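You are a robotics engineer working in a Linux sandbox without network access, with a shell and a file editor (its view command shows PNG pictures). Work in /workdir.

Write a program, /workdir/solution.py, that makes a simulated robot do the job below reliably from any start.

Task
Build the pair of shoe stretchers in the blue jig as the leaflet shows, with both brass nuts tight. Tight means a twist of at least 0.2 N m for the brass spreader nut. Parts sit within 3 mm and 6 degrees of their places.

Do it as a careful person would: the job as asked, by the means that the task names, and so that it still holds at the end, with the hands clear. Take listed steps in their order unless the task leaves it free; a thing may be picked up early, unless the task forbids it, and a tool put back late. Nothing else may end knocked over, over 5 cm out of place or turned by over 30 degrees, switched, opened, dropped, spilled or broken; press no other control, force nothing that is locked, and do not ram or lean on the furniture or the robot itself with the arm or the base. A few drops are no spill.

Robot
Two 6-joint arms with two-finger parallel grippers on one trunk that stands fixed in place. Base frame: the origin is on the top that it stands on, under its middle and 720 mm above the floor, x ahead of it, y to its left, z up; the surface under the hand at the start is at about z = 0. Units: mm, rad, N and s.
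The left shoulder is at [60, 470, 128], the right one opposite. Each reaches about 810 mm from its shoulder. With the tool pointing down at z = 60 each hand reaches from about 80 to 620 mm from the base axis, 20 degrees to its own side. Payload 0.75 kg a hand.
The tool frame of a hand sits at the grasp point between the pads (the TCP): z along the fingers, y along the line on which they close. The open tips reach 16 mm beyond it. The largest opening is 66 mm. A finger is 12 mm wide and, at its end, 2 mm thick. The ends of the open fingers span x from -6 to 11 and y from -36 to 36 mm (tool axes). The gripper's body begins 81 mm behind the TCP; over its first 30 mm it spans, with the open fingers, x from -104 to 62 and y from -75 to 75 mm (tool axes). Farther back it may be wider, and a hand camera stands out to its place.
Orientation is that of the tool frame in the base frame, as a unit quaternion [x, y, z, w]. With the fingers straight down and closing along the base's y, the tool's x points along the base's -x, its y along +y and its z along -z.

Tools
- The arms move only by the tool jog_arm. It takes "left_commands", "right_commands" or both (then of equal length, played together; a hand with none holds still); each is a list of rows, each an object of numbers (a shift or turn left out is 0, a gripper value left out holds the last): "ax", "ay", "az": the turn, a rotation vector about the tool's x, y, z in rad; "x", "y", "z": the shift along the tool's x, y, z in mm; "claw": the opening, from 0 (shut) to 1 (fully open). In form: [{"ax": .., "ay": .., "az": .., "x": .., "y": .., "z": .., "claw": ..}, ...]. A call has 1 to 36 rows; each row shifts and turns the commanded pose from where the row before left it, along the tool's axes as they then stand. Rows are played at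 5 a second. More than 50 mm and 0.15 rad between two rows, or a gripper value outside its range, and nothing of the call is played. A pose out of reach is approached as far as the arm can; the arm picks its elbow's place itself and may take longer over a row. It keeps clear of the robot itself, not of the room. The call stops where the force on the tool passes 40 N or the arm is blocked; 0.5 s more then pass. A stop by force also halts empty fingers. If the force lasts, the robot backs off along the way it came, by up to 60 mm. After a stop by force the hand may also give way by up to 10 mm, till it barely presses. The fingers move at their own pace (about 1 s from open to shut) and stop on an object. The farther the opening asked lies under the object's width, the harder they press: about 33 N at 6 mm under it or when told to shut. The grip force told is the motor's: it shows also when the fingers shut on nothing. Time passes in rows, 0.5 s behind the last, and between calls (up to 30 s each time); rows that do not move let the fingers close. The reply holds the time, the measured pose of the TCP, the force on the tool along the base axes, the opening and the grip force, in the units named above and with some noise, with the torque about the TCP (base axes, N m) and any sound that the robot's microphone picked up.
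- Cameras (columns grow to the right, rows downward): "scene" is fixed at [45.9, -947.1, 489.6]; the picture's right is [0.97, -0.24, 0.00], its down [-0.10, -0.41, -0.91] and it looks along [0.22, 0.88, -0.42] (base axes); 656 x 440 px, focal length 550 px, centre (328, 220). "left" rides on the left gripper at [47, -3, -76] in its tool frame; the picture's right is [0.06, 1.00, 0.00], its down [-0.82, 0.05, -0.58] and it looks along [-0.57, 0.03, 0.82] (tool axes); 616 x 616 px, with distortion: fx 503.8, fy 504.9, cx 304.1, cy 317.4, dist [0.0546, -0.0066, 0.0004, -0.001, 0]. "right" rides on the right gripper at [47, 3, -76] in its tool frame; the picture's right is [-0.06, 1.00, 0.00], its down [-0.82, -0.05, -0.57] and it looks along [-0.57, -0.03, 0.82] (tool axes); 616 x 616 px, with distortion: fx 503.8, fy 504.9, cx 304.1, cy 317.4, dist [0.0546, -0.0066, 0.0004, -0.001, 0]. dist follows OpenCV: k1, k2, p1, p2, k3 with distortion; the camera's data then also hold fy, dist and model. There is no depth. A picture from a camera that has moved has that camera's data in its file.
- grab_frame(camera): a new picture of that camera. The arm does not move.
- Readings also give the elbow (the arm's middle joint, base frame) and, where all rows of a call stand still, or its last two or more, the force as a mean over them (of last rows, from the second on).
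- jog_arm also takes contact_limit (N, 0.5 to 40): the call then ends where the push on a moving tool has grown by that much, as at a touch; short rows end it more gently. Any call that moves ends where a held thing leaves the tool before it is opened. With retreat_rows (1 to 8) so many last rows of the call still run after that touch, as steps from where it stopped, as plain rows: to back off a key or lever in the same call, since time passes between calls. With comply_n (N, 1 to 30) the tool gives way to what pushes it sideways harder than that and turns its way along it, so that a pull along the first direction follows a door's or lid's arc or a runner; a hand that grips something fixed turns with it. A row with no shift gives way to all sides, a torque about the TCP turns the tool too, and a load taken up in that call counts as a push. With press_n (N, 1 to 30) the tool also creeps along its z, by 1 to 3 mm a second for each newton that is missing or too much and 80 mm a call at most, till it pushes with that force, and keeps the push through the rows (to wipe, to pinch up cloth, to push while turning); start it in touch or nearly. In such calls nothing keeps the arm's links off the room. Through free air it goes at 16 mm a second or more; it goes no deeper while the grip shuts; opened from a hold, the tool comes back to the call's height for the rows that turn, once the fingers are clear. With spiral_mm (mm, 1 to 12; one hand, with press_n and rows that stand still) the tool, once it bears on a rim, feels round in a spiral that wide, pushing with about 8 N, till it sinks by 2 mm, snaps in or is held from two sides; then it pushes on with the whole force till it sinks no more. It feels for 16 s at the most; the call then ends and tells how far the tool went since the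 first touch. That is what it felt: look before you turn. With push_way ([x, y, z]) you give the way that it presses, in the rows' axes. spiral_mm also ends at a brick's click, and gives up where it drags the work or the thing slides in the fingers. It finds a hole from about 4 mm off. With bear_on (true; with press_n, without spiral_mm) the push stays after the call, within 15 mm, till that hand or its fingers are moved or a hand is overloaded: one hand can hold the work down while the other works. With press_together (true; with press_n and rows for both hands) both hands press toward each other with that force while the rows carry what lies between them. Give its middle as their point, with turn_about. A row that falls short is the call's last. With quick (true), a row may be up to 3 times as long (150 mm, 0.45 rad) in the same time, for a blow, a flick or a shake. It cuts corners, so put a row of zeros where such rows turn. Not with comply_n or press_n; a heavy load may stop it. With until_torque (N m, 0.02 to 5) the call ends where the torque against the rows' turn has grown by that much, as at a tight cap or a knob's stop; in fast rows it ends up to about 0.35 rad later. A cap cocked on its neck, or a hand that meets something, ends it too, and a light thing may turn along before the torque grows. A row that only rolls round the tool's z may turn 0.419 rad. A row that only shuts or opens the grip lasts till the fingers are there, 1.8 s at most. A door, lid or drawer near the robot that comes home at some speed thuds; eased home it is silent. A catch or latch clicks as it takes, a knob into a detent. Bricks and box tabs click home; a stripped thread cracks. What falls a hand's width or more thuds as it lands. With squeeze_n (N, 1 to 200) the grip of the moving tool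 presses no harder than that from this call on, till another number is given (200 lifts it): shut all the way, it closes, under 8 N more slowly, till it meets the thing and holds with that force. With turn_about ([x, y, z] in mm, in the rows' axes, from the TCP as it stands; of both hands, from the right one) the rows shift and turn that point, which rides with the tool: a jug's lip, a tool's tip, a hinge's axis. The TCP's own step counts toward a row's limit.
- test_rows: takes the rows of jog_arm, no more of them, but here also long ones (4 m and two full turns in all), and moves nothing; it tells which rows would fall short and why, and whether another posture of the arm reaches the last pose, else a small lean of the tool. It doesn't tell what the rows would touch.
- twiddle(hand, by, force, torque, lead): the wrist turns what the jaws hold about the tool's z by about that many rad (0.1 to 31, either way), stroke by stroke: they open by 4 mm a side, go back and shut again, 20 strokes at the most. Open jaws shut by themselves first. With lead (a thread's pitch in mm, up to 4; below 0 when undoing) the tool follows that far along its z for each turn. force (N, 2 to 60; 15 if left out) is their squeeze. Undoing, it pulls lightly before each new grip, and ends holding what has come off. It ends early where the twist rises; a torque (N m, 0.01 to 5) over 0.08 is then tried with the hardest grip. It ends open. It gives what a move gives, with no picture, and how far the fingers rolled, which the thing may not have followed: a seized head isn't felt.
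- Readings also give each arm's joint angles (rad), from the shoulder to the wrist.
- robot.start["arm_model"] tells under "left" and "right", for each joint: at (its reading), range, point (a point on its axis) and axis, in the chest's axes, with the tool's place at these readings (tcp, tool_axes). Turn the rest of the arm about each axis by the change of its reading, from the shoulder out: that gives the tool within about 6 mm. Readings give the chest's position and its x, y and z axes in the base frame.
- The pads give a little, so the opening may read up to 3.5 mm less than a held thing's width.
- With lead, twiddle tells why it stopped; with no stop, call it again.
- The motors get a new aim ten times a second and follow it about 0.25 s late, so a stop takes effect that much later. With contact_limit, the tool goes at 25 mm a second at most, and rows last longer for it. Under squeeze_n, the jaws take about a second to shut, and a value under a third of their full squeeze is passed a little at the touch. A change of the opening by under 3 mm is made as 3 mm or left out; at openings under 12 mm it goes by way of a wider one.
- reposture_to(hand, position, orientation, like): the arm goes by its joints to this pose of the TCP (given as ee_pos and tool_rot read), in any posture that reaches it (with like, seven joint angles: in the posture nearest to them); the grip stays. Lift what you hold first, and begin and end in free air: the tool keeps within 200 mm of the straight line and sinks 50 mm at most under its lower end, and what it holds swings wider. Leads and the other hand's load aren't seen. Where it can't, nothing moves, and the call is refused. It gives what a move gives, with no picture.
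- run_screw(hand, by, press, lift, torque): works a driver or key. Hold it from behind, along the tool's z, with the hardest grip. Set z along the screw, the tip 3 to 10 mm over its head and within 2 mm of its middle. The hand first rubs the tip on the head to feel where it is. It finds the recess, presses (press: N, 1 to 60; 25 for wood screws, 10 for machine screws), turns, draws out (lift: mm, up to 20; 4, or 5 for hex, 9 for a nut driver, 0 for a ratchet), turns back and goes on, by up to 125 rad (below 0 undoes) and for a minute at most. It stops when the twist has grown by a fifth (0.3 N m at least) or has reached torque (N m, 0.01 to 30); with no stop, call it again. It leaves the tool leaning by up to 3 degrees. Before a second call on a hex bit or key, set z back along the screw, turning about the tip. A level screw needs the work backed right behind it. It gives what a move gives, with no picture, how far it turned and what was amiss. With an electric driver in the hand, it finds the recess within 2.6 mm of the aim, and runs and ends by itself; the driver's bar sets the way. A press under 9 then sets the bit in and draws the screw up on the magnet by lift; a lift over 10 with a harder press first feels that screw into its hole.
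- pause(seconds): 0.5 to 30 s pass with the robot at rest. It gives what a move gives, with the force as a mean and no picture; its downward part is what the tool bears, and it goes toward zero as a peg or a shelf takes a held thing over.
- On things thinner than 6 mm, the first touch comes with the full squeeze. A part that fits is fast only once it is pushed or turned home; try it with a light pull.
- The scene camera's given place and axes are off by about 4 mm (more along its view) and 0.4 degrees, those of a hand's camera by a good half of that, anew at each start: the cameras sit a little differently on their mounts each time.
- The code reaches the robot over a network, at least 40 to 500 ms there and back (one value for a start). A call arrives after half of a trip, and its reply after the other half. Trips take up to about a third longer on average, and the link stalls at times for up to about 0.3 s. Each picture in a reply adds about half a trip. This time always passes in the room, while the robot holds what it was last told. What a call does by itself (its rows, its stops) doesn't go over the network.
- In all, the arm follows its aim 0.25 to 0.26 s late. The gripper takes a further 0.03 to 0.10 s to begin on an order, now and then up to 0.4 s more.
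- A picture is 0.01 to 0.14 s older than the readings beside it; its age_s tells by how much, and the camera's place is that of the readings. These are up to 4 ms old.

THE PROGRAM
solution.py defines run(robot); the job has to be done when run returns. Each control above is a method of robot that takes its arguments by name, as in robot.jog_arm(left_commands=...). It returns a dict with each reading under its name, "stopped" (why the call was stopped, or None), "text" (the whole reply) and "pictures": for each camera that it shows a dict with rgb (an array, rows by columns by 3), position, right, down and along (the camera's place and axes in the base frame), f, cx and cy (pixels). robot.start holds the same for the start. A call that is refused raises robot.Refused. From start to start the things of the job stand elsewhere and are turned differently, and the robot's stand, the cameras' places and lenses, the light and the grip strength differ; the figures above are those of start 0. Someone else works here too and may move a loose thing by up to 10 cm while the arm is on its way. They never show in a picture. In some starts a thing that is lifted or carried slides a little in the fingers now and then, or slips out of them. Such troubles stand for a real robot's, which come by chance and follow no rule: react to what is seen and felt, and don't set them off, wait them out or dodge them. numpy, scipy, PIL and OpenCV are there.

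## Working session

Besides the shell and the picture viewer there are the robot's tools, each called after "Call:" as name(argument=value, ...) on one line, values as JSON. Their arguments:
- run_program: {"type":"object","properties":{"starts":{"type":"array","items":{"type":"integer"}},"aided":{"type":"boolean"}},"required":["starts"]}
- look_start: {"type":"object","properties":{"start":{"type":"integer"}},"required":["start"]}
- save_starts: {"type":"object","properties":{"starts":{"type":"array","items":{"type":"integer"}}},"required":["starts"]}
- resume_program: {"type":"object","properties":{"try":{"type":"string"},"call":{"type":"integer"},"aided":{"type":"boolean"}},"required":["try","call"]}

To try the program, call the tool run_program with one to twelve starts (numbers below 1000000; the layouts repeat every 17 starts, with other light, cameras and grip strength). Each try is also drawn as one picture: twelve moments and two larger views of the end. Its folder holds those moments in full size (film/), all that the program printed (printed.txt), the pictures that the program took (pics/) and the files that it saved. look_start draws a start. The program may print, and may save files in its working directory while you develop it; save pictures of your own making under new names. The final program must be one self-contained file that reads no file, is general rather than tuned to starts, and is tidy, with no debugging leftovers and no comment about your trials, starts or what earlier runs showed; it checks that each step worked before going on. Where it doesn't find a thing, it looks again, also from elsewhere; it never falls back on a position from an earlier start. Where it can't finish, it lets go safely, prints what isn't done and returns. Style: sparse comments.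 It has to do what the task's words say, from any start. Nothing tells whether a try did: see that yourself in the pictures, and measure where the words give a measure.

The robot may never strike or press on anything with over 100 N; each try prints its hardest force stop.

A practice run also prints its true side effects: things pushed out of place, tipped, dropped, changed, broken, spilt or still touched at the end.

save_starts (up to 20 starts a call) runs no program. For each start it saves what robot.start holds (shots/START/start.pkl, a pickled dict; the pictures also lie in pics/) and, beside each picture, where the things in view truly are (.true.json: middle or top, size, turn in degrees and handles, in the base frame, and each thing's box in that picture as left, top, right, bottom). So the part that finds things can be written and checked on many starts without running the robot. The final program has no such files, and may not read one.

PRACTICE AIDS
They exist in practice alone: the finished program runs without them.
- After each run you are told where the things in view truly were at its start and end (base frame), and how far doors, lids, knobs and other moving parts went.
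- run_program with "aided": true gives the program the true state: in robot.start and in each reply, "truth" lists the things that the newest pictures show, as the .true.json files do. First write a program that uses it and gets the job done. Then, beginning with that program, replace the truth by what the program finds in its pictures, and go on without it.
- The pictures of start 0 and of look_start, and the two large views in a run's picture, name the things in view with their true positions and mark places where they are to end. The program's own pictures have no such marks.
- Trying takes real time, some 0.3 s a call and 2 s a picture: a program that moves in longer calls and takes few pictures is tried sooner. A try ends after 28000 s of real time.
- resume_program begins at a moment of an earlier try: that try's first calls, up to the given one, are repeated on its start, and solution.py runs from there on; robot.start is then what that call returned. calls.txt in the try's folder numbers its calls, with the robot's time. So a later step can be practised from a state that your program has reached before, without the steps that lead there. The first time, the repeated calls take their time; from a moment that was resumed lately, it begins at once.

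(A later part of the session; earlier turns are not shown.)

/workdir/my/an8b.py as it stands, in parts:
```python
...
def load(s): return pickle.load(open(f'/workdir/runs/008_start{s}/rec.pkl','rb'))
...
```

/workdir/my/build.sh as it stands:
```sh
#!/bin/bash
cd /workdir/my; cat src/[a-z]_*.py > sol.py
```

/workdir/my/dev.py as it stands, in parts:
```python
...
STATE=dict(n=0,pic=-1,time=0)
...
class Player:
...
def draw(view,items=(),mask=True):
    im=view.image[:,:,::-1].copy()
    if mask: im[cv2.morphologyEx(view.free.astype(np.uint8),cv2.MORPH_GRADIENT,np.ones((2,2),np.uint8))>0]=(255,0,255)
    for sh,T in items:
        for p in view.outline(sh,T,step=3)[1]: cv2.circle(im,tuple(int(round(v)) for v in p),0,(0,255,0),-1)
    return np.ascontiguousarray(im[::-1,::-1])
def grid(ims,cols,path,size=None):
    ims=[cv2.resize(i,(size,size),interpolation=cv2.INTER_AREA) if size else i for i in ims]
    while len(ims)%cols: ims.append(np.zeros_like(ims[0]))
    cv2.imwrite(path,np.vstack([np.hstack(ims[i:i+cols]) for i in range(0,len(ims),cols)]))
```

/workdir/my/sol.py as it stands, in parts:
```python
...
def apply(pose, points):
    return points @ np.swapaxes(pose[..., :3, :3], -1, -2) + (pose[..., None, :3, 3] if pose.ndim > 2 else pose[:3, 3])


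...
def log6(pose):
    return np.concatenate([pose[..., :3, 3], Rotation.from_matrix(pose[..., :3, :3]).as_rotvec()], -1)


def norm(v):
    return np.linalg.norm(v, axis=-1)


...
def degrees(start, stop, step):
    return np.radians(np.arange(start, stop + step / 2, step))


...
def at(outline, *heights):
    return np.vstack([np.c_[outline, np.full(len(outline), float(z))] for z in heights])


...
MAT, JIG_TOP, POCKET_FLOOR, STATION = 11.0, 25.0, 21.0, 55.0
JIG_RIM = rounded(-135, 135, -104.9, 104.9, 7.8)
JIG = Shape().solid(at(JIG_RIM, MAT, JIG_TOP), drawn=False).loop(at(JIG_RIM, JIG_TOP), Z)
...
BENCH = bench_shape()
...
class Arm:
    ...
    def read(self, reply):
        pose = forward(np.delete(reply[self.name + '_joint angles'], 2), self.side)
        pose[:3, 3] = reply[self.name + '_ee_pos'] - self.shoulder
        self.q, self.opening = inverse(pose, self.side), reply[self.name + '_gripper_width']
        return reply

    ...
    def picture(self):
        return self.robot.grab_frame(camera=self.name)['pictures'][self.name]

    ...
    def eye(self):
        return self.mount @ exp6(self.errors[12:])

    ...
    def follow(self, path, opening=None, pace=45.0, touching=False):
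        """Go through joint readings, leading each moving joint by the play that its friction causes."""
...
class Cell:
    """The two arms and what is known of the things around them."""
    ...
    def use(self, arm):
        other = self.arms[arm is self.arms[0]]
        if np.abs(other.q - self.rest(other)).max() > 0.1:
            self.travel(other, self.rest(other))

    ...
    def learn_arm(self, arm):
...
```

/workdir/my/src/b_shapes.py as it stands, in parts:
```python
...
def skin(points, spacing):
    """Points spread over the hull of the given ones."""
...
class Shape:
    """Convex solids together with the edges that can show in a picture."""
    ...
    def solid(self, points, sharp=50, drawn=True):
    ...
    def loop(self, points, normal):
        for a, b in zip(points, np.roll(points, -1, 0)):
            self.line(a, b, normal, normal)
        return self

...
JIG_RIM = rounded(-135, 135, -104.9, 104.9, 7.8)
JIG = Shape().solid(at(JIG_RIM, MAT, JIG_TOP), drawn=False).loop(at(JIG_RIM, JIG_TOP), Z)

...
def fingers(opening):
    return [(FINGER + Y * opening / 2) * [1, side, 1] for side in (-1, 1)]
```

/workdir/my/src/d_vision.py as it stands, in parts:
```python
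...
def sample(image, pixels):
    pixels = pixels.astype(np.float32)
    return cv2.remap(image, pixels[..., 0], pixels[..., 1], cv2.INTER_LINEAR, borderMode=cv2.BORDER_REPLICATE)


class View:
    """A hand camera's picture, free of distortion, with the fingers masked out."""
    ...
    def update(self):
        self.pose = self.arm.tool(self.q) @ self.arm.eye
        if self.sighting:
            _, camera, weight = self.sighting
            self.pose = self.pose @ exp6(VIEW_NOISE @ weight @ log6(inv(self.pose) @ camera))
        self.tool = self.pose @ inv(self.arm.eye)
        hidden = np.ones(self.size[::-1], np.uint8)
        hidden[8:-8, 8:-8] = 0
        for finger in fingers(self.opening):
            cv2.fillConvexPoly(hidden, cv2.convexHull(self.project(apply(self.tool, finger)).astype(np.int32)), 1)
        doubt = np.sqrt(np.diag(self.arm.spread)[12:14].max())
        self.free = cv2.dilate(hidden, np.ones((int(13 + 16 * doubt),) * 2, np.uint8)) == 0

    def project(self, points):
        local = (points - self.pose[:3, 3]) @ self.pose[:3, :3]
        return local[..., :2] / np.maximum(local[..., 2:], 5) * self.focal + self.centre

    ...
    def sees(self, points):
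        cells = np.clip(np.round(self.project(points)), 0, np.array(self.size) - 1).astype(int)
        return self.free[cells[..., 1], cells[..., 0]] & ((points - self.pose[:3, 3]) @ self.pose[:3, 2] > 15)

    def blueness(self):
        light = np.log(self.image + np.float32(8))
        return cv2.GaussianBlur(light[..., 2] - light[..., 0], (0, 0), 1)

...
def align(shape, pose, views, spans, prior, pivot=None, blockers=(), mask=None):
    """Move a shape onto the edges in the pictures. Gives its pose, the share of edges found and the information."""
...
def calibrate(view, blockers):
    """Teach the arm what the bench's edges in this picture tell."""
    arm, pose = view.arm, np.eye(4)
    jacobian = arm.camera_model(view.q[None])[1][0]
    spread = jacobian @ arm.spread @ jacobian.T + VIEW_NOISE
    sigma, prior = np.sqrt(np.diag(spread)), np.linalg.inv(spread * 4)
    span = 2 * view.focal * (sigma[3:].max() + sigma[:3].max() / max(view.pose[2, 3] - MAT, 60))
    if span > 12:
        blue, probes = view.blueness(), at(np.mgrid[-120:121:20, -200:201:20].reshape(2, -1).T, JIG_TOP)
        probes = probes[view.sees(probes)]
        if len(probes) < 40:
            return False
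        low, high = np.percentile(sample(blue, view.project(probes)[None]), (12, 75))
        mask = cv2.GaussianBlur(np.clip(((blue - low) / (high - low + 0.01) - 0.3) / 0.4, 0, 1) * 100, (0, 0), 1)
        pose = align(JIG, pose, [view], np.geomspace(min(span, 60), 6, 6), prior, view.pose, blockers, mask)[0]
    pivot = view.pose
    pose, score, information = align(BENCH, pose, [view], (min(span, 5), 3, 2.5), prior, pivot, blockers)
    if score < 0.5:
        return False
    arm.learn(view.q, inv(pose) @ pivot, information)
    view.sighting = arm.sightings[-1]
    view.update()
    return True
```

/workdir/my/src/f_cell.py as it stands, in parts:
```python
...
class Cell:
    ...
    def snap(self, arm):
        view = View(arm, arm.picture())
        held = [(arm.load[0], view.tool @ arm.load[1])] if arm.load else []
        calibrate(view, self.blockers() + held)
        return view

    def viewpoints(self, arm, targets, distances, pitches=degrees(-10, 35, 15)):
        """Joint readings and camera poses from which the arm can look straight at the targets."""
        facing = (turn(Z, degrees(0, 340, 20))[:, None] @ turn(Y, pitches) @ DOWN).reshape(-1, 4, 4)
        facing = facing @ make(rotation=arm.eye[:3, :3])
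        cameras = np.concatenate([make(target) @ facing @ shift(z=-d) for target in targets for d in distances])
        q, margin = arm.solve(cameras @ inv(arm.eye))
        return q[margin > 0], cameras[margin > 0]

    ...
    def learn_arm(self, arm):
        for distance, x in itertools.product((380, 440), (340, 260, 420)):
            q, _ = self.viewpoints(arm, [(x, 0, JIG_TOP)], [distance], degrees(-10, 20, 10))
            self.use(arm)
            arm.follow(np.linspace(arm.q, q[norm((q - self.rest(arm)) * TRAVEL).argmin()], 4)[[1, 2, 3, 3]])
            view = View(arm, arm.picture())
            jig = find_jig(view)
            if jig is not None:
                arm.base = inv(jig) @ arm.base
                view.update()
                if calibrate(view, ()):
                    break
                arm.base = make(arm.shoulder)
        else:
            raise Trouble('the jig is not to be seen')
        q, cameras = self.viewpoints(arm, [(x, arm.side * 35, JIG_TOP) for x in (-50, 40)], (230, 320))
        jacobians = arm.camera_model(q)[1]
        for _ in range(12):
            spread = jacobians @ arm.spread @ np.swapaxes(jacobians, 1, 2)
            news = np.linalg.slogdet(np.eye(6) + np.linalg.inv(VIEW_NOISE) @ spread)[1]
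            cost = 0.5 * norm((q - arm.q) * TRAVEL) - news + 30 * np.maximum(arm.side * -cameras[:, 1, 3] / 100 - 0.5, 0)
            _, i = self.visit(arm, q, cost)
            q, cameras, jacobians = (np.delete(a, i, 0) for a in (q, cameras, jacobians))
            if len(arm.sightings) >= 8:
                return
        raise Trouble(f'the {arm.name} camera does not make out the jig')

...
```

```bash
cd /workdir/my; cat ../runs/010_start5/log.txt | cut -c1-150; python - <<'EOF'
from dev import *
from sol import *
cell,views=pickle.load(open('/workdir/runs/010_start5/cell.pkl','rb'))
grid([draw(v,[(BENCH,np.eye(4))]) for v in views[::2]],5,'a.png',300)
EOF
```

```text
[8 p2 t12] cal left False [0. 0. 0. 0. 0. 0.] 0.8
[10 p3 t14] cal left False [0. 0. 0. 0. 0. 0.] 1.1
[12 p4 t16] cal left False [0. 0. 0. 0. 0. 0.] 1.4
[14 p5 t18] cal left False [0. 0. 0. 0. 0. 0.] 1.6
[16 p6 t20] cal left False [0. 0. 0. 0. 0. 0.] 1.9
[18 p7 t22] cal left True [ 17.61 -16.43 -21.53 -46.24 -64.43  30.25] 2.1
[20 p8 t27] cal left True [-6.1   1.83  1.94  0.62 11.58 -8.6 ] 2.2
[23 p9 t37] cal left True [ 2.03  1.17  3.12 -3.09 -8.22 -3.59] 2.3
[25 p10 t43] cal left True [ 0.41  0.5   0.78 -0.65 -3.31  0.18] 2.4
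[27 p11 t50] cal left True [-0.09 -0.67 -0.5  -0.78  2.42  1.26] 2.5
[29 p12 t54] cal left True [ 0.32  1.   -0.31  3.62  0.48  4.17] 2.6
[31 p13 t56] cal left True [-0.02  0.18 -0.45  1.3  -0.32  1.33] 2.7
[34 p14 t67] cal left True [ 1.26 -0.27  1.15 -2.59 -0.71 -0.97] 2.7
[34 p14 t67] [ 12.75   7.97  -5.31  41.66 -40.75 -23.55  12.01  47.08   2.31   0.3   -6.35 -28.68  -1.73  -0.32  -3.39  -0.56   1.2    1.69]
[34 p14 t67] [33.28  2.37  1.75  0.76  0.98  5.16  0.66  0.59  0.73  1.64  1.22 33.29  0.33  0.26  0.45  0.64  2.9   4.06]
[37 p15 t74] cal right False [0. 0. 0. 0. 0. 0.] 3.0
[39 p16 t76] cal right False [0. 0. 0. 0. 0. 0.] 3.3
[41 p17 t79] cal right True [-37.89  -2.84  -9.33   0.04  83.07  15.29] 3.6
[43 p18 t86] cal right True [-2.63 -1.53 -3.07  1.9  -9.27 -8.  ] 3.7
[46 p19 t96] cal right True [ 1.12 -0.87  1.62 -7.7  -2.05  0.4 ] 3.8
[48 p20 t100] cal right True [ 0.67 -0.2   0.86  3.03 -0.46 -2.04] 3.9
[50 p21 t106] cal right True [-0.11  0.36  0.04  0.91  1.62  0.97] 3.9
[52 p22 t109] cal right True [-0.84 -1.14 -0.84 -2.    1.94  0.02] 4.0
[54 p23 t116] cal right True [ 0.05 -0.1  -0.01  0.21 -0.61 -0.19] 4.1
[56 p24 t118] cal right True [ 0.13  0.17 -0.38  0.78 -0.27  0.1 ] 4.2
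[56 p24 t118] [ 11.11  -7.94   3.63  64.71  10.53 -13.3   45.39 -35.34   1.99   1.09   4.85  24.98   0.09  -1.86  -3.18  -0.02   2.4    1.42]
[56 p24 t118] [33.28  2.4   1.84  0.77  0.93  5.18  0.69  0.66  0.79  1.64  1.32 33.3   0.33  0.27  0.47  0.61  2.89  4.06]
[59 p26 t122] cal right True [-0.33  0.31 -0.13  1.47  1.1   0.26] 4.5
[61 p27 t125] cal right True [-0.22 -0.2   0.21  0.52 -0.39 -0.07] 4.6
[63 p28 t128] cal right True [-0.27 -0.18  0.26  0.61 -0.85 -0.36] 4.6
[65 p29 t131] cal right True [ 0.01 -0.08  0.05  0.31 -0.05 -0.3 ] 4.7
[67 p30 t133] cal right True [ 0.03  0.    0.02  0.12  0.13 -0.59] 4.8
[69 p31 t136] cal right True [ 0.15  0.12  0.04 -0.22  0.67 -0.24] 4.8
[71 p32 t140] cal right True [-0.15  0.02 -0.02 -0.09 -0.49 -0.32] 4.9
[73 p33 t143] cal right True [ 0.11  0.35 -0.63  0.37 -0.32  0.36] 5.0
[75 p34 t147] cal right True [-0.08  0.45  0.15 -0.89  0.39 -0.43] 5.1
[77 p35 t152] cal right True [-0.23 -0.   -0.22  0.5  -0.55 -0.7 ] 5.1
[79 p36 t154] cal right True [-0.17 -0.07  0.07 -0.37 -0.42 -0.99] 5.2
[81 p37 t157] cal right True [ 0.07 -0.02 -0.35  0.73 -0.35 -0.16] 5.3
[83 p38 t161] cal right True [ 0.02  0.2   0.21 -0.36  0.47  0.09] 5.4
[85 p39 t168] cal right True [ 0.13  0.03  0.54  0.56 -0.3  -0.38] 5.4
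[85 p39 t168] [ 10.41  -7.3    3.56  64.5   10.52 -15.84  44.32 -34.84   1.89   2.56   5.1   23.41  -0.03  -1.57  -3.02   0.8    1.64   0.86]
[89 p41 t174] cal left True [-0.26 -0.23  0.18  1.09 -1.74  0.39] 5.8
[91 p42 t177] cal left True [-0.01  0.03  0.14  0.27  0.15  0.35] 5.9
[93 p43 t181] cal left True [-0.59  0.18  0.    0.2  -1.54 -0.63] 5.9
[95 p44 t186] cal left True [-0.18  0.06 -0.37  1.16 -0.01 -1.06] 6.0
[97 p45 t191] cal left True [-0.21  0.21  0.48  0.37 -0.36 -0.37] 6.1
[99 p46 t193] cal left True [ 0.   -0.05  0.01  0.13  0.07  0.28] 6.2
[101 p47 t196] cal left True [-0.08 -0.04  0.08  0.32 -0.64 -0.37] 6.2
[103 p48 t199] cal left True [-0.08 -0.15  0.07  0.58 -0.38  0.53] 6.3
[105 p49 t203] cal left True [-0.25  0.06  0.36  0.05 -0.55 -0.21] 6.4
[107 p50 t206] cal left True [-0.13  0.35  0.08 -0.93 -0.17 -0.19] 6.4
[109 p51 t209] cal left True [ 0.1   0.4   0.18  1.39 -0.58 -0.62] 6.5
[111 p52 t212] cal left True [-0.03 -0.19  0.02  0.6  -0.19 -0.35] 6.6
[113 p53 t218] cal left True [ 0.22 -0.21  0.16  0.98  0.35  0.31] 6.7
[116 p54 t228] cal left True [ 0.21  0.46  0.1  -1.23  1.25 -1.99] 6.8
[116 p54 t228] [ 12.62   9.47  -3.37  42.76 -40.97 -24.    12.3   46.58   1.27  -2.84  -8.64 -28.35  -1.79   0.14  -3.74   0.71   1.02   1.59]
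[116 p54 t228] rss 186.17578125 cpu 6.849796
```

View /workdir/my/a.png

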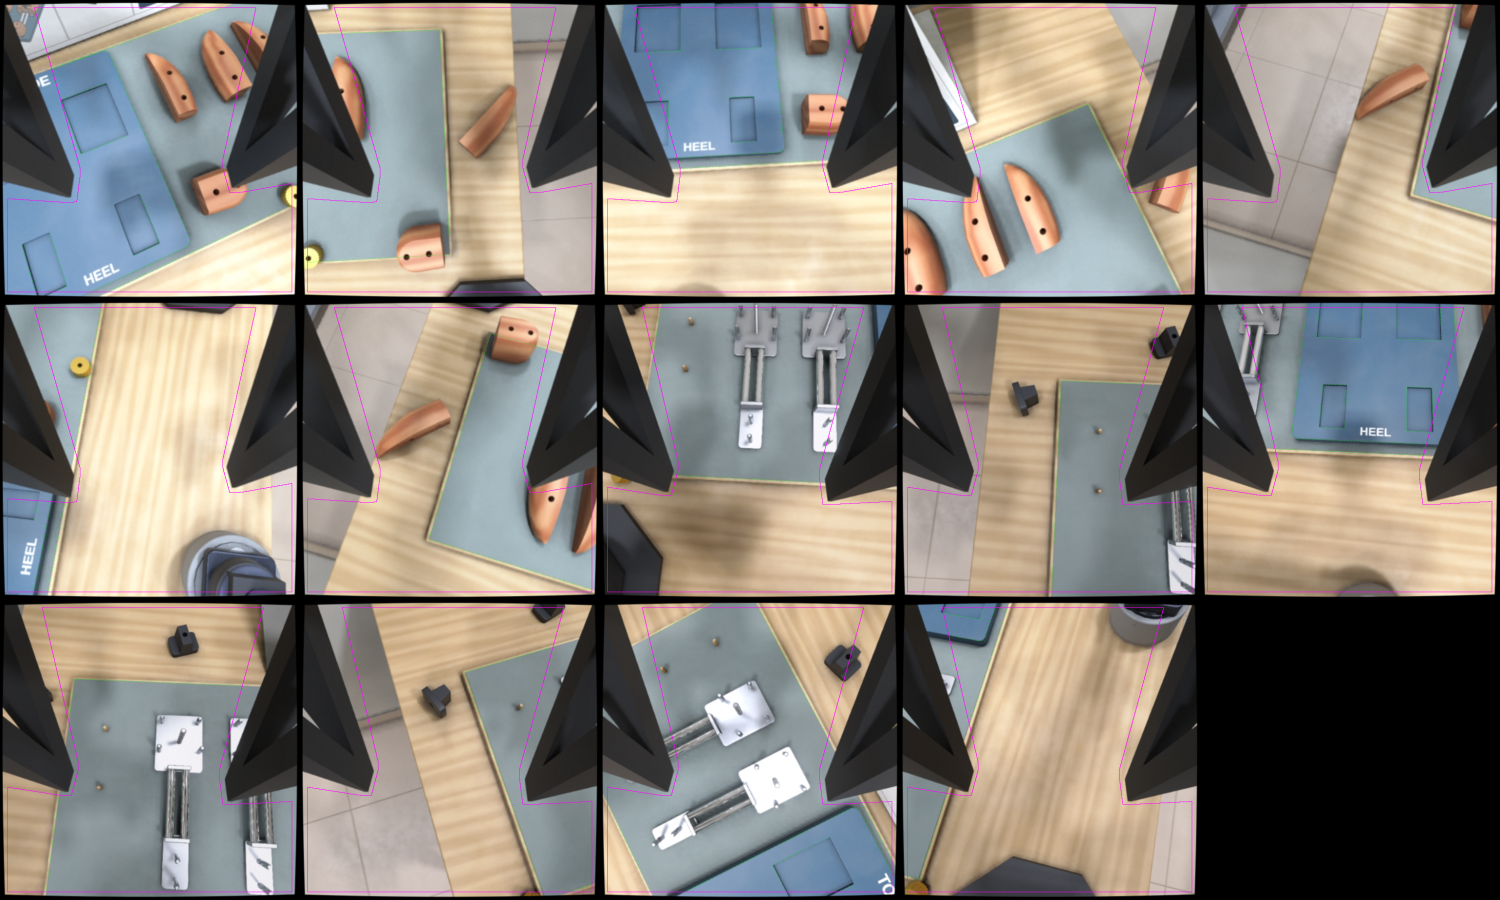

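```bash
cd /workdir/my; cat > t1.py <<'EOF'
import dev,sys
from dev import *
import sol
from sol import *
dev.LOGFILE='/dev/null'
ims=[]; al=sol.align
def a2(shape,pose,views,spans,prior,pivot=None,blockers=(),mask=None):
    r=al(shape,pose,views,spans,prior,pivot,blockers,mask)
    if STATE['pic'] in (2,3,15):
        if mask is not None: ims.append(draw(views[0],[(BENCH,pose)])); ims.append(cv2.cvtColor((mask*2.5).astype(np.uint8)[::-1,::-1],cv2.COLOR_GRAY2BGR))
        else: ims.append(draw(views[0],[(BENCH,r[0])]))
        print(STATE['pic'],np.round(spans,1),r[1],log6(r[0]))
    return r
sol.align=a2
try:
    cell=Cell(Player('/workdir/runs/010_start5'))
    for arm in cell.arms: cell.learn_arm(arm)
except End as e: print(e)
grid(ims,3,'a.png',350)
EOF
python t1.py
```

```text
2 [60.  37.9 23.9 15.1  9.5  6. ] 0.2110666292643642 [-0.55  1.06 -1.07 -0.   -0.    0.04]
2 [5.  3.  2.5] 0.2385345442749888 [-0.57  1.24 -1.19 -0.01 -0.    0.04]
3 [60.  37.9 23.9 15.1  9.5  6. ] 0.13934723109403102 [26.25  8.44  2.65 -0.   -0.01  0.02]
3 [5.  3.  2.5] 0.24351609434656213 [26.22  5.56 -0.73 -0.   -0.01  0.02]
15 [60.  37.9 23.9 15.1  9.5  6. ] 0.5008616950779432 [ 5.23  7.59 -3.63 -0.01 -0.03  0.04]
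15 [5.  3.  2.5] 0.418838571485151 [ 5.49  7.94 -4.44 -0.01 -0.03  0.03]
```

View /workdir/my/a.png

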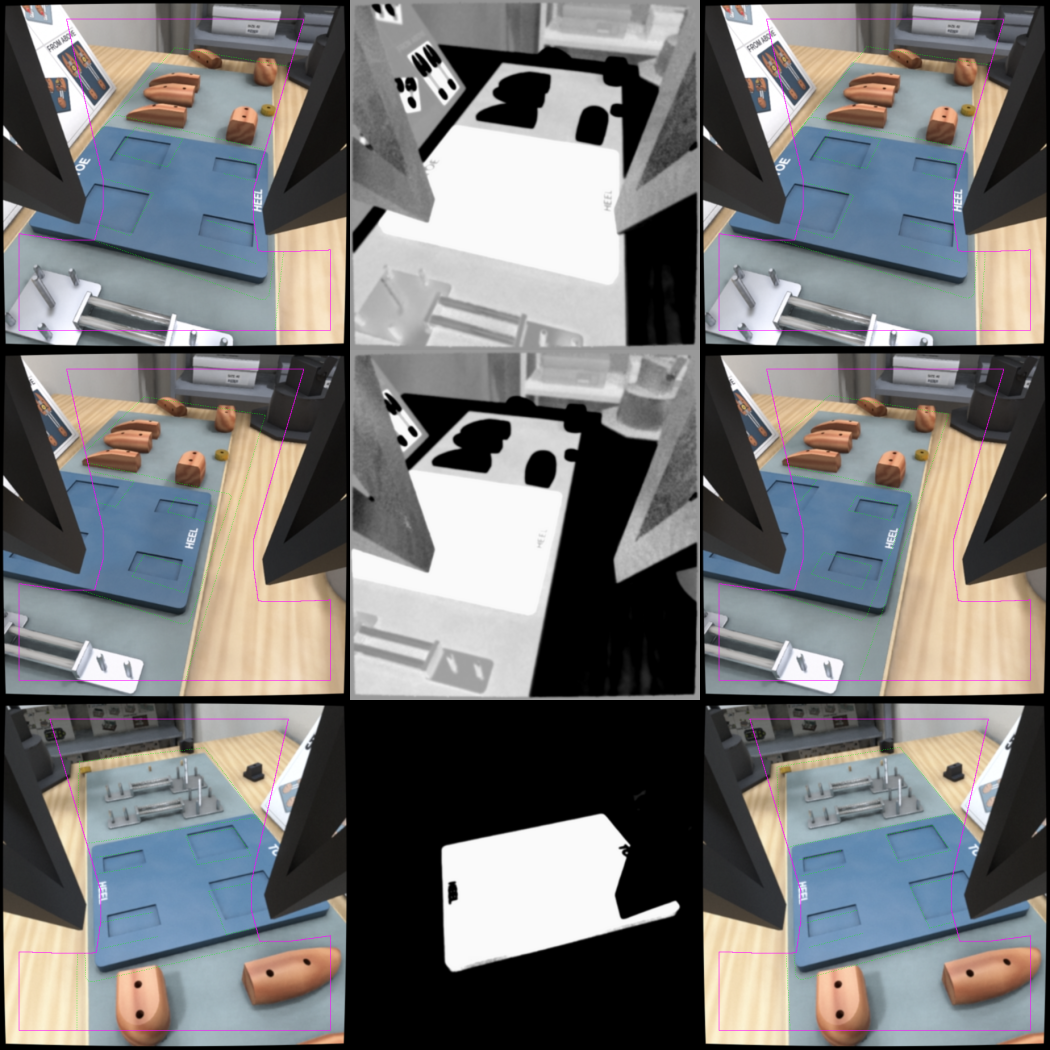

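```bash
cd /workdir/my; cat > ed.py <<'EOF'
import glob
def sub(old,new,count=1):
    hits=[p for p in sorted(glob.glob('/workdir/my/src/*.py')) if old in open(p).read()]
    assert len(hits)==1, (hits,old[:80])
    s=open(hits[0]).read(); assert count==0 or s.count(old)==count,(s.count(old),old[:80]); open(hits[0],'w').write(s.replace(old,new))
def between(a,b,new):
    hits=[p for p in sorted(glob.glob('/workdir/my/src/*.py')) if a in open(p).read()]
    assert len(hits)==1,(hits,a)
    s=open(hits[0]).read(); assert s.count(a)==1,a; i=s.index(a); j=s.index(b,i+len(a)) if b else len(s); open(hits[0],'w').write(s[:i]+new+s[j:])
EOF
python - <<'EOF'
from ed import *
sub("JIG = Shape().solid(at(JIG_RIM, MAT, JIG_TOP), drawn=False).loop(at(JIG_RIM, JIG_TOP), Z)","JIG = Shape().solid(at(JIG_RIM, MAT, JIG_TOP), sharp=180)")
between("        hidden = np.ones(self.size","    def project",'''        hidden = np.zeros(self.size[::-1], np.uint8)
        for finger in fingers(self.opening):
            cv2.fillConvexPoly(hidden, cv2.convexHull(self.project(apply(self.tool, finger)).astype(np.int32)), 1)
        doubt = np.sqrt(np.diag(self.arm.spread)[12:14].max())
        hidden = cv2.dilate(hidden, np.ones((int(9 + 10 * doubt),) * 2, np.uint8))
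        self.free = np.pad(hidden[14:-14, 14:-14] == 0, 14)

''')
between("        blue, probes = view.blueness()","        pose = align(JIG",'''        blue, probes = view.blueness(), at(np.mgrid[-120:121:20, -240:241:20].reshape(2, -1).T, JIG_TOP)
        probes = probes[view.sees(probes)]
        on, off = np.abs(probes[:, 1]) < 90, np.abs(probes[:, 1]) > 120
        if min(on.sum(), off.sum()) < 12:
            return False
        values = sample(blue, view.project(probes)[None])[0]
        level = (np.percentile(values[on], 60) + np.percentile(values[off], 65)) / 2
        mask = cv2.GaussianBlur(np.clip((blue - level) * 800 + 50, 0, 100), (0, 0), 1)
''')
between("        for distance, x in itertools.product((380","            view = View(arm, arm.picture())",'''        probe = View(arm, arm.picture())
        for distance, x in itertools.product((390, 430), (330, 260, 400)):
            q, cameras = self.viewpoints(arm, [(x, 0, JIG_TOP)], [distance], degrees(-10, 30, 5))
            rim = at(skin(at(JIG_RIM, 0, 1), 20)[:, :2] * 1.15, JIG_TOP) + X * x
            shown = np.array([probe.sees(rim).mean() for probe.pose in cameras])
            self.use(arm)
            arm.follow([q[np.argmax(shown - cameras[:, 2, 2] - 0.03 * norm(q - arm.q))]] * 2)
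''')
EOF
./build.sh
```

```text
(no output)
```

Call:
run_program(starts=[0,4,5,6,7,9,10,13,15])

```text
start 0: the program ran to its end; ended at 210 s after 112 calls; force stops 0; side effects: none; picture: runs/011_start0/film.png
truly, at the start (base frame, mm): stretcher spine middle [343.0, 175.0, 39.0], turned -90.0 degrees; cedar toe half middle [363.0, -459.0, 17.0], turned -119.0 degrees; cedar toe half middle [407.0, -166.0, 27.0], turned -90.0 degrees; cedar heel block middle [233.0, -163.0, 32.0], turned -89.0 degrees; spreader wedge middle [461.0, 449.0, 13.0], turned 66.0 degrees; stretcher spine middle [424.0, 259.0, 39.0], turned -93.0 degrees; cedar toe half middle [407.0, -368.0, 27.0], turned -90.0 degrees; cedar toe half middle [407.0, -301.0, 27.0], turned -90.0 degrees; cedar heel block middle [244.0, -281.0, 32.0], turned -65.0 degrees; spreader wedge middle [349.0, 413.0, 24.0], turned 116.0 degrees; brass spreader nut middle [237.0, -342.0, 17.0], turned 92.0 degrees; stretcher jig middle [348.0, 0.0, 18.0], turned -90.0 degrees; stretcher board middle [348.0, 0.0, 11.0], turned -90.0 degrees; leaflet middle [636.0, -12.0, 133.0], turned -89.0 degrees
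truly, at the end (base frame, mm): stretcher spine middle [343.0, 175.0, 39.0], turned -90.0 degrees; cedar toe half middle [363.0, -459.0, 17.0], turned -119.0 degrees; cedar toe half middle [407.0, -166.0, 27.0], turned -90.0 degrees; cedar heel block middle [233.0, -163.0, 32.0], turned -89.0 degrees; spreader wedge middle [461.0, 449.0, 13.0], turned 66.0 degrees; stretcher spine middle [424.0, 259.0, 39.0], turned -93.0 degrees; cedar toe half middle [407.0, -368.0, 27.0], turned -90.0 degrees; cedar toe half middle [407.0, -301.0, 27.0], turned -90.0 degrees; cedar heel block middle [244.0, -281.0, 32.0], turned -65.0 degrees; spreader wedge middle [349.0, 413.0, 24.0], turned 116.0 degrees; brass spreader nut middle [217.0, 337.0, 17.0], turned 31.0 degrees; brass spreader nut middle [237.0, -342.0, 17.0], turned 92.0 degrees; stretcher jig middle [348.0, 0.0, 18.0], turned -90.0 degrees; stretcher board middle [348.0, 0.0, 11.0], turned -90.0 degrees

start 4: the program crashed; ended at 40 s after 33 calls; force stops 0; side effects: none; picture: runs/011_start4/film.png
truly, at the start (base frame, mm): stretcher spine middle [343.0, 175.0, 39.0], turned -90.0 degrees; cedar toe half middle [407.0, -233.0, 27.0], turned -90.0 degrees; cedar toe half middle [407.0, -166.0, 27.0], turned -90.0 degrees; cedar heel block middle [239.0, -157.0, 32.0], turned 39.0 degrees; spreader wedge middle [410.0, 334.0, 24.0], turned 17.0 degrees; stretcher spine middle [343.0, 270.0, 39.0], turned -90.0 degrees; cedar toe half middle [457.0, -454.0, 22.0], turned 158.0 degrees; cedar toe half middle [407.0, -301.0, 27.0], turned -90.0 degrees; cedar heel block middle [198.0, -273.0, 32.0], turned -118.0 degrees; spreader wedge middle [517.0, 379.0, 13.0], turned -10.0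 degrees; brass spreader nut middle [74.0, 136.0, 6.0], turned -35.0 degrees; brass spreader nut middle [211.0, -395.0, 17.0], turned 26.0 degrees; stretcher jig middle [348.0, 0.0, 18.0], turned -90.0 degrees; stretcher board middle [348.0, 0.0, 11.0], turned -90.0 degrees; leaflet middle [621.0, 44.0, 133.0], turned -89.0 degrees
truly, at the end (base frame, mm): stretcher spine middle [343.0, 175.0, 39.0], turned -90.0 degrees; cedar toe half middle [407.0, -233.0, 27.0], turned -90.0 degrees; cedar toe half middle [407.0, -166.0, 27.0], turned -90.0 degrees; cedar heel block middle [239.0, -157.0, 32.0], turned 39.0 degrees; spreader wedge middle [410.0, 334.0, 24.0], turned 17.0 degrees; stretcher spine middle [343.0, 270.0, 39.0], turned -90.0 degrees; cedar toe half middle [457.0, -454.0, 22.0], turned 158.0 degrees; cedar toe half middle [407.0, -301.0, 27.0], turned -90.0 degrees; cedar heel block middle [198.0, -273.0, 32.0], turned -118.0 degrees; spreader wedge middle [517.0, 379.0, 13.0], turned -10.0 degrees; brass spreader nut middle [74.0, 136.0, 6.0], turned -35.0 degrees; brass spreader nut middle [211.0, -395.0, 17.0], turned 26.0 degrees; stretcher jig middle [348.0, 0.0, 18.0], turned -90.0 degrees; stretcher board middle [348.0, 0.0, 11.0], turned -90.0 degrees; leaflet middle [621.0, 44.0, 133.0], turned -89.0 degrees
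Traceback (most recent call last):
  File "solution.py", line 12, in run
    for arm in cell.arms: cell.learn_arm(arm); log(arm.errors*([1e3]*6+[1,1,1,1e3,1e3,1e3]*2)); log(np.sqrt(np.diag(arm.spread))*([1e3]*6+[1,1,1,1e3,1e3,1e3]*2))
                          ~~~~~~~~~~~~~~^^^^^
  File "/workdir/my/sol.py", line 741, in learn_arm
    raise Trouble(f'the {arm.name} camera does not make out the jig')
sol.Trouble: the left camera does not make out the jig

start 5: the program ran to its end; ended at 195 s after 100 calls; force stops 0; side effects: none; picture: runs/011_start5/film.png
truly, at the start (base frame, mm): stretcher spine middle [343.0, 175.0, 39.0], turned -90.0 degrees; cedar toe half middle [407.0, -233.0, 27.0], turned -90.0 degrees; cedar toe half middle [407.0, -166.0, 27.0], turned -90.0 degrees; cedar heel block middle [221.0, -381.0, 32.0], turned -175.0 degrees; spreader wedge middle [557.0, 267.0, 14.0], turned -73.0 degrees; stretcher spine middle [343.0, 270.0, 39.0], turned -90.0 degrees; cedar toe half middle [372.0, -483.0, 17.0], turned -36.0 degrees; cedar toe half middle [407.0, -301.0, 27.0], turned -90.0 degrees; cedar heel block middle [256.0, -160.0, 32.0], turned -5.0 degrees; spreader wedge middle [465.0, 460.0, 15.0], turned 22.0 degrees; brass spreader nut middle [201.0, 431.0, 11.0], turned 114.0 degrees; brass spreader nut middle [212.0, -243.0, 17.0], turned 127.0 degrees; stretcher jig middle [348.0, 0.0, 18.0], turned -90.0 degrees; stretcher board middle [348.0, 0.0, 11.0], turned -90.0 degrees; leaflet middle [619.0, -59.0, 133.0], turned -88.0 degrees
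truly, at the end (base frame, mm): stretcher spine middle [343.0, 175.0, 39.0], turned -90.0 degrees; cedar toe half middle [407.0, -233.0, 27.0], turned -90.0 degrees; cedar toe half middle [407.0, -166.0, 27.0], turned -90.0 degrees; cedar heel block middle [221.0, -381.0, 32.0], turned -175.0 degrees; spreader wedge middle [557.0, 267.0, 14.0], turned -73.0 degrees; stretcher spine middle [343.0, 270.0, 39.0], turned -90.0 degrees; cedar toe half middle [372.0, -483.0, 17.0], turned -36.0 degrees; cedar toe half middle [407.0, -301.0, 27.0], turned -90.0 degrees; cedar heel block middle [256.0, -160.0, 32.0], turned -5.0 degrees; spreader wedge middle [465.0, 460.0, 15.0], turned 22.0 degrees; brass spreader nut middle [212.0, -243.0, 17.0], turned 127.0 degrees; stretcher jig middle [348.0, 0.0, 18.0], turned -90.0 degrees; stretcher board middle [348.0, 0.0, 11.0], turned -90.0 degrees; leaflet middle [619.0, -59.0, 133.0], turned -88.0 degrees

start 6: the program ran to its end; ended at 180 s after 102 calls; force stops 0; side effects: none; picture: runs/011_start6/film.png
truly, at the start (base frame, mm): stretcher spine middle [343.0, 175.0, 39.0], turned -90.0 degrees; cedar toe half middle [407.0, -233.0, 27.0], turned -90.0 degrees; cedar toe half middle [407.0, -166.0, 27.0], turned -90.0 degrees; cedar heel block middle [234.0, -172.0, 32.0], turned -111.0 degrees; spreader wedge middle [465.0, 365.0, 24.0], turned -111.0 degrees; stretcher spine middle [343.0, 270.0, 39.0], turned -90.0 degrees; cedar toe half middle [407.0, -368.0, 27.0], turned -90.0 degrees; cedar toe half middle [407.0, -301.0, 27.0], turned -90.0 degrees; cedar heel block middle [207.0, -288.0, 32.0], turned 75.0 degrees; spreader wedge middle [414.0, 376.0, 24.0], turned -89.0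 degrees; brass spreader nut middle [232.0, 428.0, 12.0], turned -64.0 degrees; brass spreader nut middle [292.0, -401.0, 17.0], turned 30.0 degrees; stretcher jig middle [348.0, 0.0, 18.0], turned -90.0 degrees; stretcher board middle [348.0, 0.0, 11.0], turned -90.0 degrees; leaflet middle [618.0, 40.0, 133.0], turned -91.0 degrees
truly, at the end (base frame, mm): stretcher spine middle [343.0, 175.0, 39.0], turned -90.0 degrees; cedar toe half middle [407.0, -233.0, 27.0], turned -90.0 degrees; cedar toe half middle [407.0, -166.0, 27.0], turned -90.0 degrees; cedar heel block middle [234.0, -172.0, 32.0], turned -111.0 degrees; spreader wedge middle [465.0, 365.0, 24.0], turned -111.0 degrees; stretcher spine middle [343.0, 270.0, 39.0], turned -90.0 degrees; cedar toe half middle [407.0, -368.0, 27.0], turned -90.0 degrees; cedar toe half middle [407.0, -301.0, 27.0], turned -90.0 degrees; cedar heel block middle [207.0, -288.0, 32.0], turned 75.0 degrees; spreader wedge middle [414.0, 376.0, 24.0], turned -89.0 degrees; brass spreader nut middle [232.0, 428.0, 12.0], turned -64.0 degrees; brass spreader nut middle [292.0, -401.0, 17.0], turned 30.0 degrees; stretcher jig middle [348.0, 0.0, 18.0], turned -90.0 degrees; stretcher board middle [348.0, 0.0, 11.0], turned -90.0 degrees

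start 7: the program ran to its end; ended at 191 s after 98 calls; force stops 0; side effects: none; picture: runs/011_start7/film.png
truly, at the start (base frame, mm): stretcher spine middle [343.0, 175.0, 39.0], turned -90.0 degrees; cedar toe half middle [407.0, -233.0, 27.0], turned -90.0 degrees; cedar toe half middle [407.0, -166.0, 27.0], turned -90.0 degrees; cedar heel block middle [278.0, -260.0, 32.0], turned 119.0 degrees; spreader wedge middle [544.0, 382.0, 15.0], turned 71.0 degrees; stretcher spine middle [347.0, 301.0, 39.0], turned -102.0 degrees; cedar toe half middle [345.0, -470.0, 17.0], turned 103.0 degrees; cedar toe half middle [407.0, -301.0, 27.0], turned -90.0 degrees; cedar heel block middle [146.0, -313.0, 22.0], turned 10.0 degrees; spreader wedge middle [408.0, 455.0, 15.0], turned -170.0 degrees; brass spreader nut middle [210.0, 212.0, 17.0], turned -178.0 degrees; brass spreader nut middle [155.0, -128.0, 6.0], turned 145.0 degrees; stretcher jig middle [348.0, 0.0, 18.0], turned -90.0 degrees; stretcher board middle [348.0, 0.0, 11.0], turned -90.0 degrees; leaflet middle [637.0, -23.0, 133.0], turned -90.0 degrees
truly, at the end (base frame, mm): stretcher spine middle [343.0, 175.0, 39.0], turned -90.0 degrees; cedar toe half middle [407.0, -233.0, 27.0], turned -90.0 degrees; cedar toe half middle [407.0, -166.0, 27.0], turned -90.0 degrees; cedar heel block middle [278.0, -260.0, 32.0], turned 119.0 degrees; spreader wedge middle [544.0, 382.0, 15.0], turned 71.0 degrees; stretcher spine middle [347.0, 301.0, 39.0], turned -102.0 degrees; cedar toe half middle [345.0, -470.0, 17.0], turned 103.0 degrees; cedar toe half middle [407.0, -301.0, 27.0], turned -90.0 degrees; cedar heel block middle [146.0, -313.0, 22.0], turned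 10.0 degrees; spreader wedge middle [408.0, 455.0, 15.0], turned -170.0 degrees; brass spreader nut middle [210.0, 212.0, 17.0], turned -178.0 degrees; stretcher jig middle [348.0, 0.0, 18.0], turned -90.0 degrees; stretcher board middle [348.0, 0.0, 11.0], turned -90.0 degrees; leaflet middle [637.0, -23.0, 133.0], turned -90.0 degrees

start 9: the program ran to its end; ended at 199 s after 101 calls; force stops 0; side effects: none; picture: runs/011_start9/film.png
truly, at the start (base frame, mm): stretcher spine middle [343.0, 175.0, 39.0], turned -90.0 degrees; cedar toe half middle [407.0, -233.0, 27.0], turned -90.0 degrees; cedar toe half middle [407.0, -166.0, 27.0], turned -90.0 degrees; cedar heel block middle [220.0, -331.0, 32.0], turned -87.0 degrees; spreader wedge middle [322.0, 380.0, 24.0], turned 102.0 degrees; stretcher spine middle [343.0, 270.0, 39.0], turned -90.0 degrees; cedar toe half middle [350.0, -452.0, 22.0], turned 139.0 degrees; cedar toe half middle [407.0, -301.0, 27.0], turned -90.0 degrees; cedar heel block middle [178.0, -219.0, 27.0], turned -42.0 degrees; spreader wedge middle [476.0, 377.0, 24.0], turned 48.0 degrees; brass spreader nut middle [215.0, 430.0, 12.0], turned 2.0 degrees; brass spreader nut middle [200.0, -431.0, 11.0], turned -115.0 degrees; stretcher jig middle [348.0, 0.0, 18.0], turned -90.0 degrees; stretcher board middle [348.0, 0.0, 11.0], turned -90.0 degrees; leaflet middle [621.0, -54.0, 133.0], turned -88.0 degrees
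truly, at the end (base frame, mm): stretcher spine middle [343.0, 175.0, 39.0], turned -90.0 degrees; cedar toe half middle [407.0, -233.0, 27.0], turned -90.0 degrees; cedar toe half middle [407.0, -166.0, 27.0], turned -90.0 degrees; cedar heel block middle [220.0, -331.0, 32.0], turned -87.0 degrees; spreader wedge middle [322.0, 380.0, 24.0], turned 102.0 degrees; stretcher spine middle [343.0, 270.0, 39.0], turned -90.0 degrees; cedar toe half middle [350.0, -452.0, 22.0], turned 139.0 degrees; cedar toe half middle [407.0, -301.0, 27.0], turned -90.0 degrees; cedar heel block middle [178.0, -219.0, 27.0], turned -42.0 degrees; spreader wedge middle [476.0, 377.0, 24.0], turned 48.0 degrees; brass spreader nut middle [215.0, 430.0, 12.0], turned 2.0 degrees; brass spreader nut middle [200.0, -431.0, 11.0], turned -115.0 degrees; stretcher jig middle [348.0, 0.0, 18.0], turned -90.0 degrees; stretcher board middle [348.0, 0.0, 11.0], turned -90.0 degrees; leaflet middle [621.0, -54.0, 133.0], turned -88.0 degrees

start 10: the program ran to its end; ended at 220 s after 102 calls; force stops 0; side effects: none; picture: runs/011_start10/film.png
truly, at the start (base frame, mm): stretcher spine middle [343.0, 175.0, 39.0], turned -90.0 degrees; cedar toe half middle [407.0, -233.0, 27.0], turned -90.0 degrees; cedar toe half middle [407.0, -166.0, 27.0], turned -90.0 degrees; cedar heel block middle [288.0, -186.0, 32.0], turned -37.0 degrees; spreader wedge middle [371.0, 441.0, 13.0], turned 135.0 degrees; stretcher spine middle [402.0, 275.0, 39.0], turned 105.0 degrees; cedar toe half middle [341.0, -460.0, 17.0], turned -111.0 degrees; cedar toe half middle [407.0, -301.0, 27.0], turned -90.0 degrees; cedar heel block middle [252.0, -351.0, 32.0], turned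 96.0 degrees; spreader wedge middle [342.0, 379.0, 24.0], turned 85.0 degrees; brass spreader nut middle [276.0, 414.0, 17.0], turned -172.0 degrees; brass spreader nut middle [154.0, -331.0, 6.0], turned 35.0 degrees; stretcher jig middle [348.0, 0.0, 18.0], turned -90.0 degrees; stretcher board middle [348.0, 0.0, 11.0], turned -90.0 degrees; leaflet middle [625.0, -10.0, 133.0], turned -90.0 degrees
truly, at the end (base frame, mm): stretcher spine middle [343.0, 175.0, 39.0], turned -90.0 degrees; cedar toe half middle [407.0, -233.0, 27.0], turned -90.0 degrees; cedar toe half middle [407.0, -166.0, 27.0], turned -90.0 degrees; cedar heel block middle [288.0, -186.0, 32.0], turned -37.0 degrees; spreader wedge middle [371.0, 441.0, 13.0], turned 135.0 degrees; stretcher spine middle [402.0, 275.0, 39.0], turned 105.0 degrees; cedar toe half middle [341.0, -460.0, 17.0], turned -111.0 degrees; cedar toe half middle [407.0, -301.0, 27.0], turned -90.0 degrees; cedar heel block middle [252.0, -351.0, 32.0], turned 96.0 degrees; spreader wedge middle [342.0, 379.0, 24.0], turned 85.0 degrees; brass spreader nut middle [276.0, 414.0, 17.0], turned -172.0 degrees; brass spreader nut middle [154.0, -331.0, 6.0], turned 35.0 degrees; leaflet middle [625.0, -10.0, 133.0], turned -90.0 degrees; stretcher jig middle [348.0, 0.0, 18.0], turned -90.0 degrees; stretcher board middle [348.0, 0.0, 11.0], turned -90.0 degrees

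start 13: the program ran to its end; ended at 180 s after 103 calls; force stops 0; side effects: none; picture: runs/011_start13/film.png
truly, at the start (base frame, mm): stretcher spine middle [372.0, 207.0, 39.0], turned 92.0 degrees; cedar toe half middle [407.0, -233.0, 27.0], turned -90.0 degrees; cedar toe half middle [407.0, -166.0, 27.0], turned -90.0 degrees; cedar heel block middle [179.0, -170.0, 27.0], turned 3.0 degrees; spreader wedge middle [411.0, 400.0, 24.0], turned -31.0 degrees; stretcher spine middle [482.0, 299.0, 37.0], turned 81.0 degrees; cedar toe half middle [378.0, -472.0, 17.0], turned 135.0 degrees; cedar toe half middle [407.0, -301.0, 27.0], turned -90.0 degrees; cedar heel block middle [269.0, -227.0, 32.0], turned -114.0 degrees; spreader wedge middle [335.0, 388.0, 24.0], turned -162.0 degrees; brass spreader nut middle [255.0, 395.0, 17.0], turned 140.0 degrees; brass spreader nut middle [231.0, -401.0, 17.0], turned -163.0 degrees; stretcher jig middle [348.0, 0.0, 18.0], turned -90.0 degrees; stretcher board middle [348.0, 0.0, 11.0], turned -90.0 degrees; leaflet middle [621.0, 20.0, 133.0], turned -90.0 degrees
truly, at the end (base frame, mm): stretcher spine middle [372.0, 207.0, 39.0], turned 92.0 degrees; cedar toe half middle [407.0, -233.0, 27.0], turned -90.0 degrees; cedar toe half middle [407.0, -166.0, 27.0], turned -90.0 degrees; cedar heel block middle [179.0, -170.0, 27.0], turned 3.0 degrees; spreader wedge middle [411.0, 400.0, 24.0], turned -31.0 degrees; stretcher spine middle [482.0, 299.0, 37.0], turned 81.0 degrees; cedar toe half middle [378.0, -472.0, 17.0], turned 135.0 degrees; cedar toe half middle [407.0, -301.0, 27.0], turned -90.0 degrees; cedar heel block middle [269.0, -227.0, 32.0], turned -114.0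 degrees; spreader wedge middle [335.0, 388.0, 24.0], turned -162.0 degrees; brass spreader nut middle [255.0, 395.0, 17.0], turned 140.0 degrees; brass spreader nut middle [231.0, -401.0, 17.0], turned -163.0 degrees; leaflet middle [621.0, 20.0, 133.0], turned -90.0 degrees; stretcher jig middle [348.0, 0.0, 18.0], turned -90.0 degrees; stretcher board middle [348.0, 0.0, 11.0], turned -90.0 degrees

start 15: the program ran to its end; ended at 196 s after 105 calls; force stops 0; side effects: none; picture: runs/011_start15/film.png
truly, at the start (base frame, mm): stretcher spine middle [343.0, 175.0, 39.0], turned -90.0 degrees; cedar toe half middle [381.0, -468.0, 19.0], turned 133.0 degrees; cedar toe half middle [407.0, -166.0, 27.0], turned -90.0 degrees; cedar heel block middle [242.0, -155.0, 32.0], turned -90.0 degrees; spreader wedge middle [410.0, 416.0, 24.0], turned -150.0 degrees; stretcher spine middle [326.0, 292.0, 39.0], turned 87.0 degrees; cedar toe half middle [407.0, -368.0, 27.0], turned -90.0 degrees; cedar toe half middle [407.0, -301.0, 27.0], turned -90.0 degrees; cedar heel block middle [230.0, -255.0, 32.0], turned -103.0 degrees; spreader wedge middle [341.0, 444.0, 13.0], turned -116.0 degrees; brass spreader nut middle [186.0, 230.0, 11.0], turned 20.0 degrees; brass spreader nut middle [217.0, -315.0, 17.0], turned 178.0 degrees; stretcher jig middle [348.0, 0.0, 18.0], turned -90.0 degrees; stretcher board middle [348.0, 0.0, 11.0], turned -90.0 degrees; leaflet middle [622.0, 29.0, 133.0], turned -88.0 degrees
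truly, at the end (base frame, mm): stretcher spine middle [343.0, 175.0, 39.0], turned -90.0 degrees; cedar toe half middle [381.0, -468.0, 19.0], turned 133.0 degrees; cedar toe half middle [407.0, -166.0, 27.0], turned -90.0 degrees; cedar heel block middle [242.0, -155.0, 32.0], turned -90.0 degrees; spreader wedge middle [410.0, 416.0, 24.0], turned -150.0 degrees; stretcher spine middle [326.0, 292.0, 39.0], turned 87.0 degrees; cedar toe half middle [407.0, -368.0, 27.0], turned -90.0 degrees; cedar toe half middle [407.0, -301.0, 27.0], turned -90.0 degrees; cedar heel block middle [230.0, -255.0, 32.0], turned -103.0 degrees; spreader wedge middle [341.0, 444.0, 13.0], turned -116.0 degrees; brass spreader nut middle [186.0, 230.0, 11.0], turned 20.0 degrees; brass spreader nut middle [217.0, -315.0, 17.0], turned 178.0 degrees; leaflet middle [622.0, 29.0, 133.0], turned -88.0 degrees; stretcher jig middle [348.0, 0.0, 18.0], turned -90.0 degrees; stretcher board middle [348.0, 0.0, 11.0], turned -90.0 degrees
```

```bash
cd /workdir/my
for s in 0 4 5 6 7 9 10 13 15; do echo $s $(grep -c False ../runs/011_start$s/log.txt) $(grep "cal " ../runs/011_start$s/log.txt | awk '{printf "%s", substr($6,1,1)}') $(stat -c %y ../runs/011_start$s/log.txt | cut -c12-19); done; head -5 ../runs/011_start4/log.txt; cat > t1.py <<'EOF'
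import dev,sys
from dev import *
import sol
from sol import *
dev.LOGFILE='/dev/null'
ims=[]; al=sol.align
def a2(shape,pose,views,spans,prior,pivot=None,blockers=(),mask=None):
    r=al(shape,pose,views,spans,prior,pivot,blockers,mask)
    if STATE['pic'] in eval(sys.argv[2]):
        if mask is not None: ims.append(draw(views[0],[(BENCH,pose)])); ims.append(cv2.cvtColor((mask*2.5).astype(np.uint8)[::-1,::-1],cv2.COLOR_GRAY2BGR))
        else: ims.append(draw(views[0],[(BENCH,r[0])]))
        print(STATE['pic'],np.round(spans,1),r[1],log6(r[0]))
    return r
sol.align=a2
try:
    cell=Cell(Player('/workdir/runs/'+sys.argv[1]))
    for arm in cell.arms: cell.learn_arm(arm)
except (End,Trouble) as e: print(e)
grid(ims,3,'a.png',400)
EOF
python t1.py 011_start4 "(3,4)"
```

```text
0 6 TFFFFFTTTTTTTTFTTTTTTTTTTTTTTTTTTTTTTTTTTTTTTTTTT 03:10:52
4 10 TTFTFFFFFFFFF 03:07:32
5 0 TTTTTTTTTTTTTTTTTTTTTTTTTTTTTTTTTTTTTTTTTTT 03:10:55
6 1 TTTTTTTTTTFTTTTTTTTTTTTTTTTTTTTTTTTTTTTTTTTT 03:10:29
7 0 TTTTTTTTTTTTTTTTTTTTTTTTTTTTTTTTTTTTTTTTTT 03:10:47
9 1 TTTTTTTTTFTTTTTTTTTTTTTTTTTTTTTTTTTTTTTTTTTT 03:10:59
10 1 TTTTTTTTTTFTTTTTTTTTTTTTTTTTTTTTTTTTTTTTTTTT 03:11:11
13 2 TTTTTTTTTTFFTTTTTTTTTTTTTTTTTTTTTTTTTTTTTTTTT 03:11:16
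15 2 TTTTTTTTTTFFTTTTTTTTTTTTTTTTTTTTTTTTTTTTTTTTTT 03:10:39
[9 p3 t9] cal left True [ 11.49  -1.97 -12.91  10.   -27.02  -2.89] 0.8
[11 p4 t15] cal left True [ 1.09  3.18  0.21 -7.49 26.59 13.26] 0.9
[13 p5 t17] cal left False [0. 0. 0. 0. 0. 0.] 1.0
[15 p6 t19] cal left True [ 12.15   7.83  -1.91  13.27 -14.58 -13.09] 1.1
[17 p7 t25] cal left False [0. 0. 0. 0. 0. 0.] 1.1
3 [60.  37.9 23.9 15.1  9.5  6. ] 0.9176833617985132 [12.16 -1.74 -7.84  0.02  0.01  0.01]
3 [5.  3.  2.5] 0.9787807112529364 [11.7  -2.01 -8.23  0.02 -0.01  0.01]
4 [46.9 31.1 20.6 13.7  9.1  6. ] 0.372315691393582 [-1.25  9.4  -0.    0.01  0.01  0.01]
4 [5.  3.  2.5] 0.5329425964895979 [-1.29  8.59 -0.09  0.03  0.02  0.02]
the left camera does not make out the jig
```

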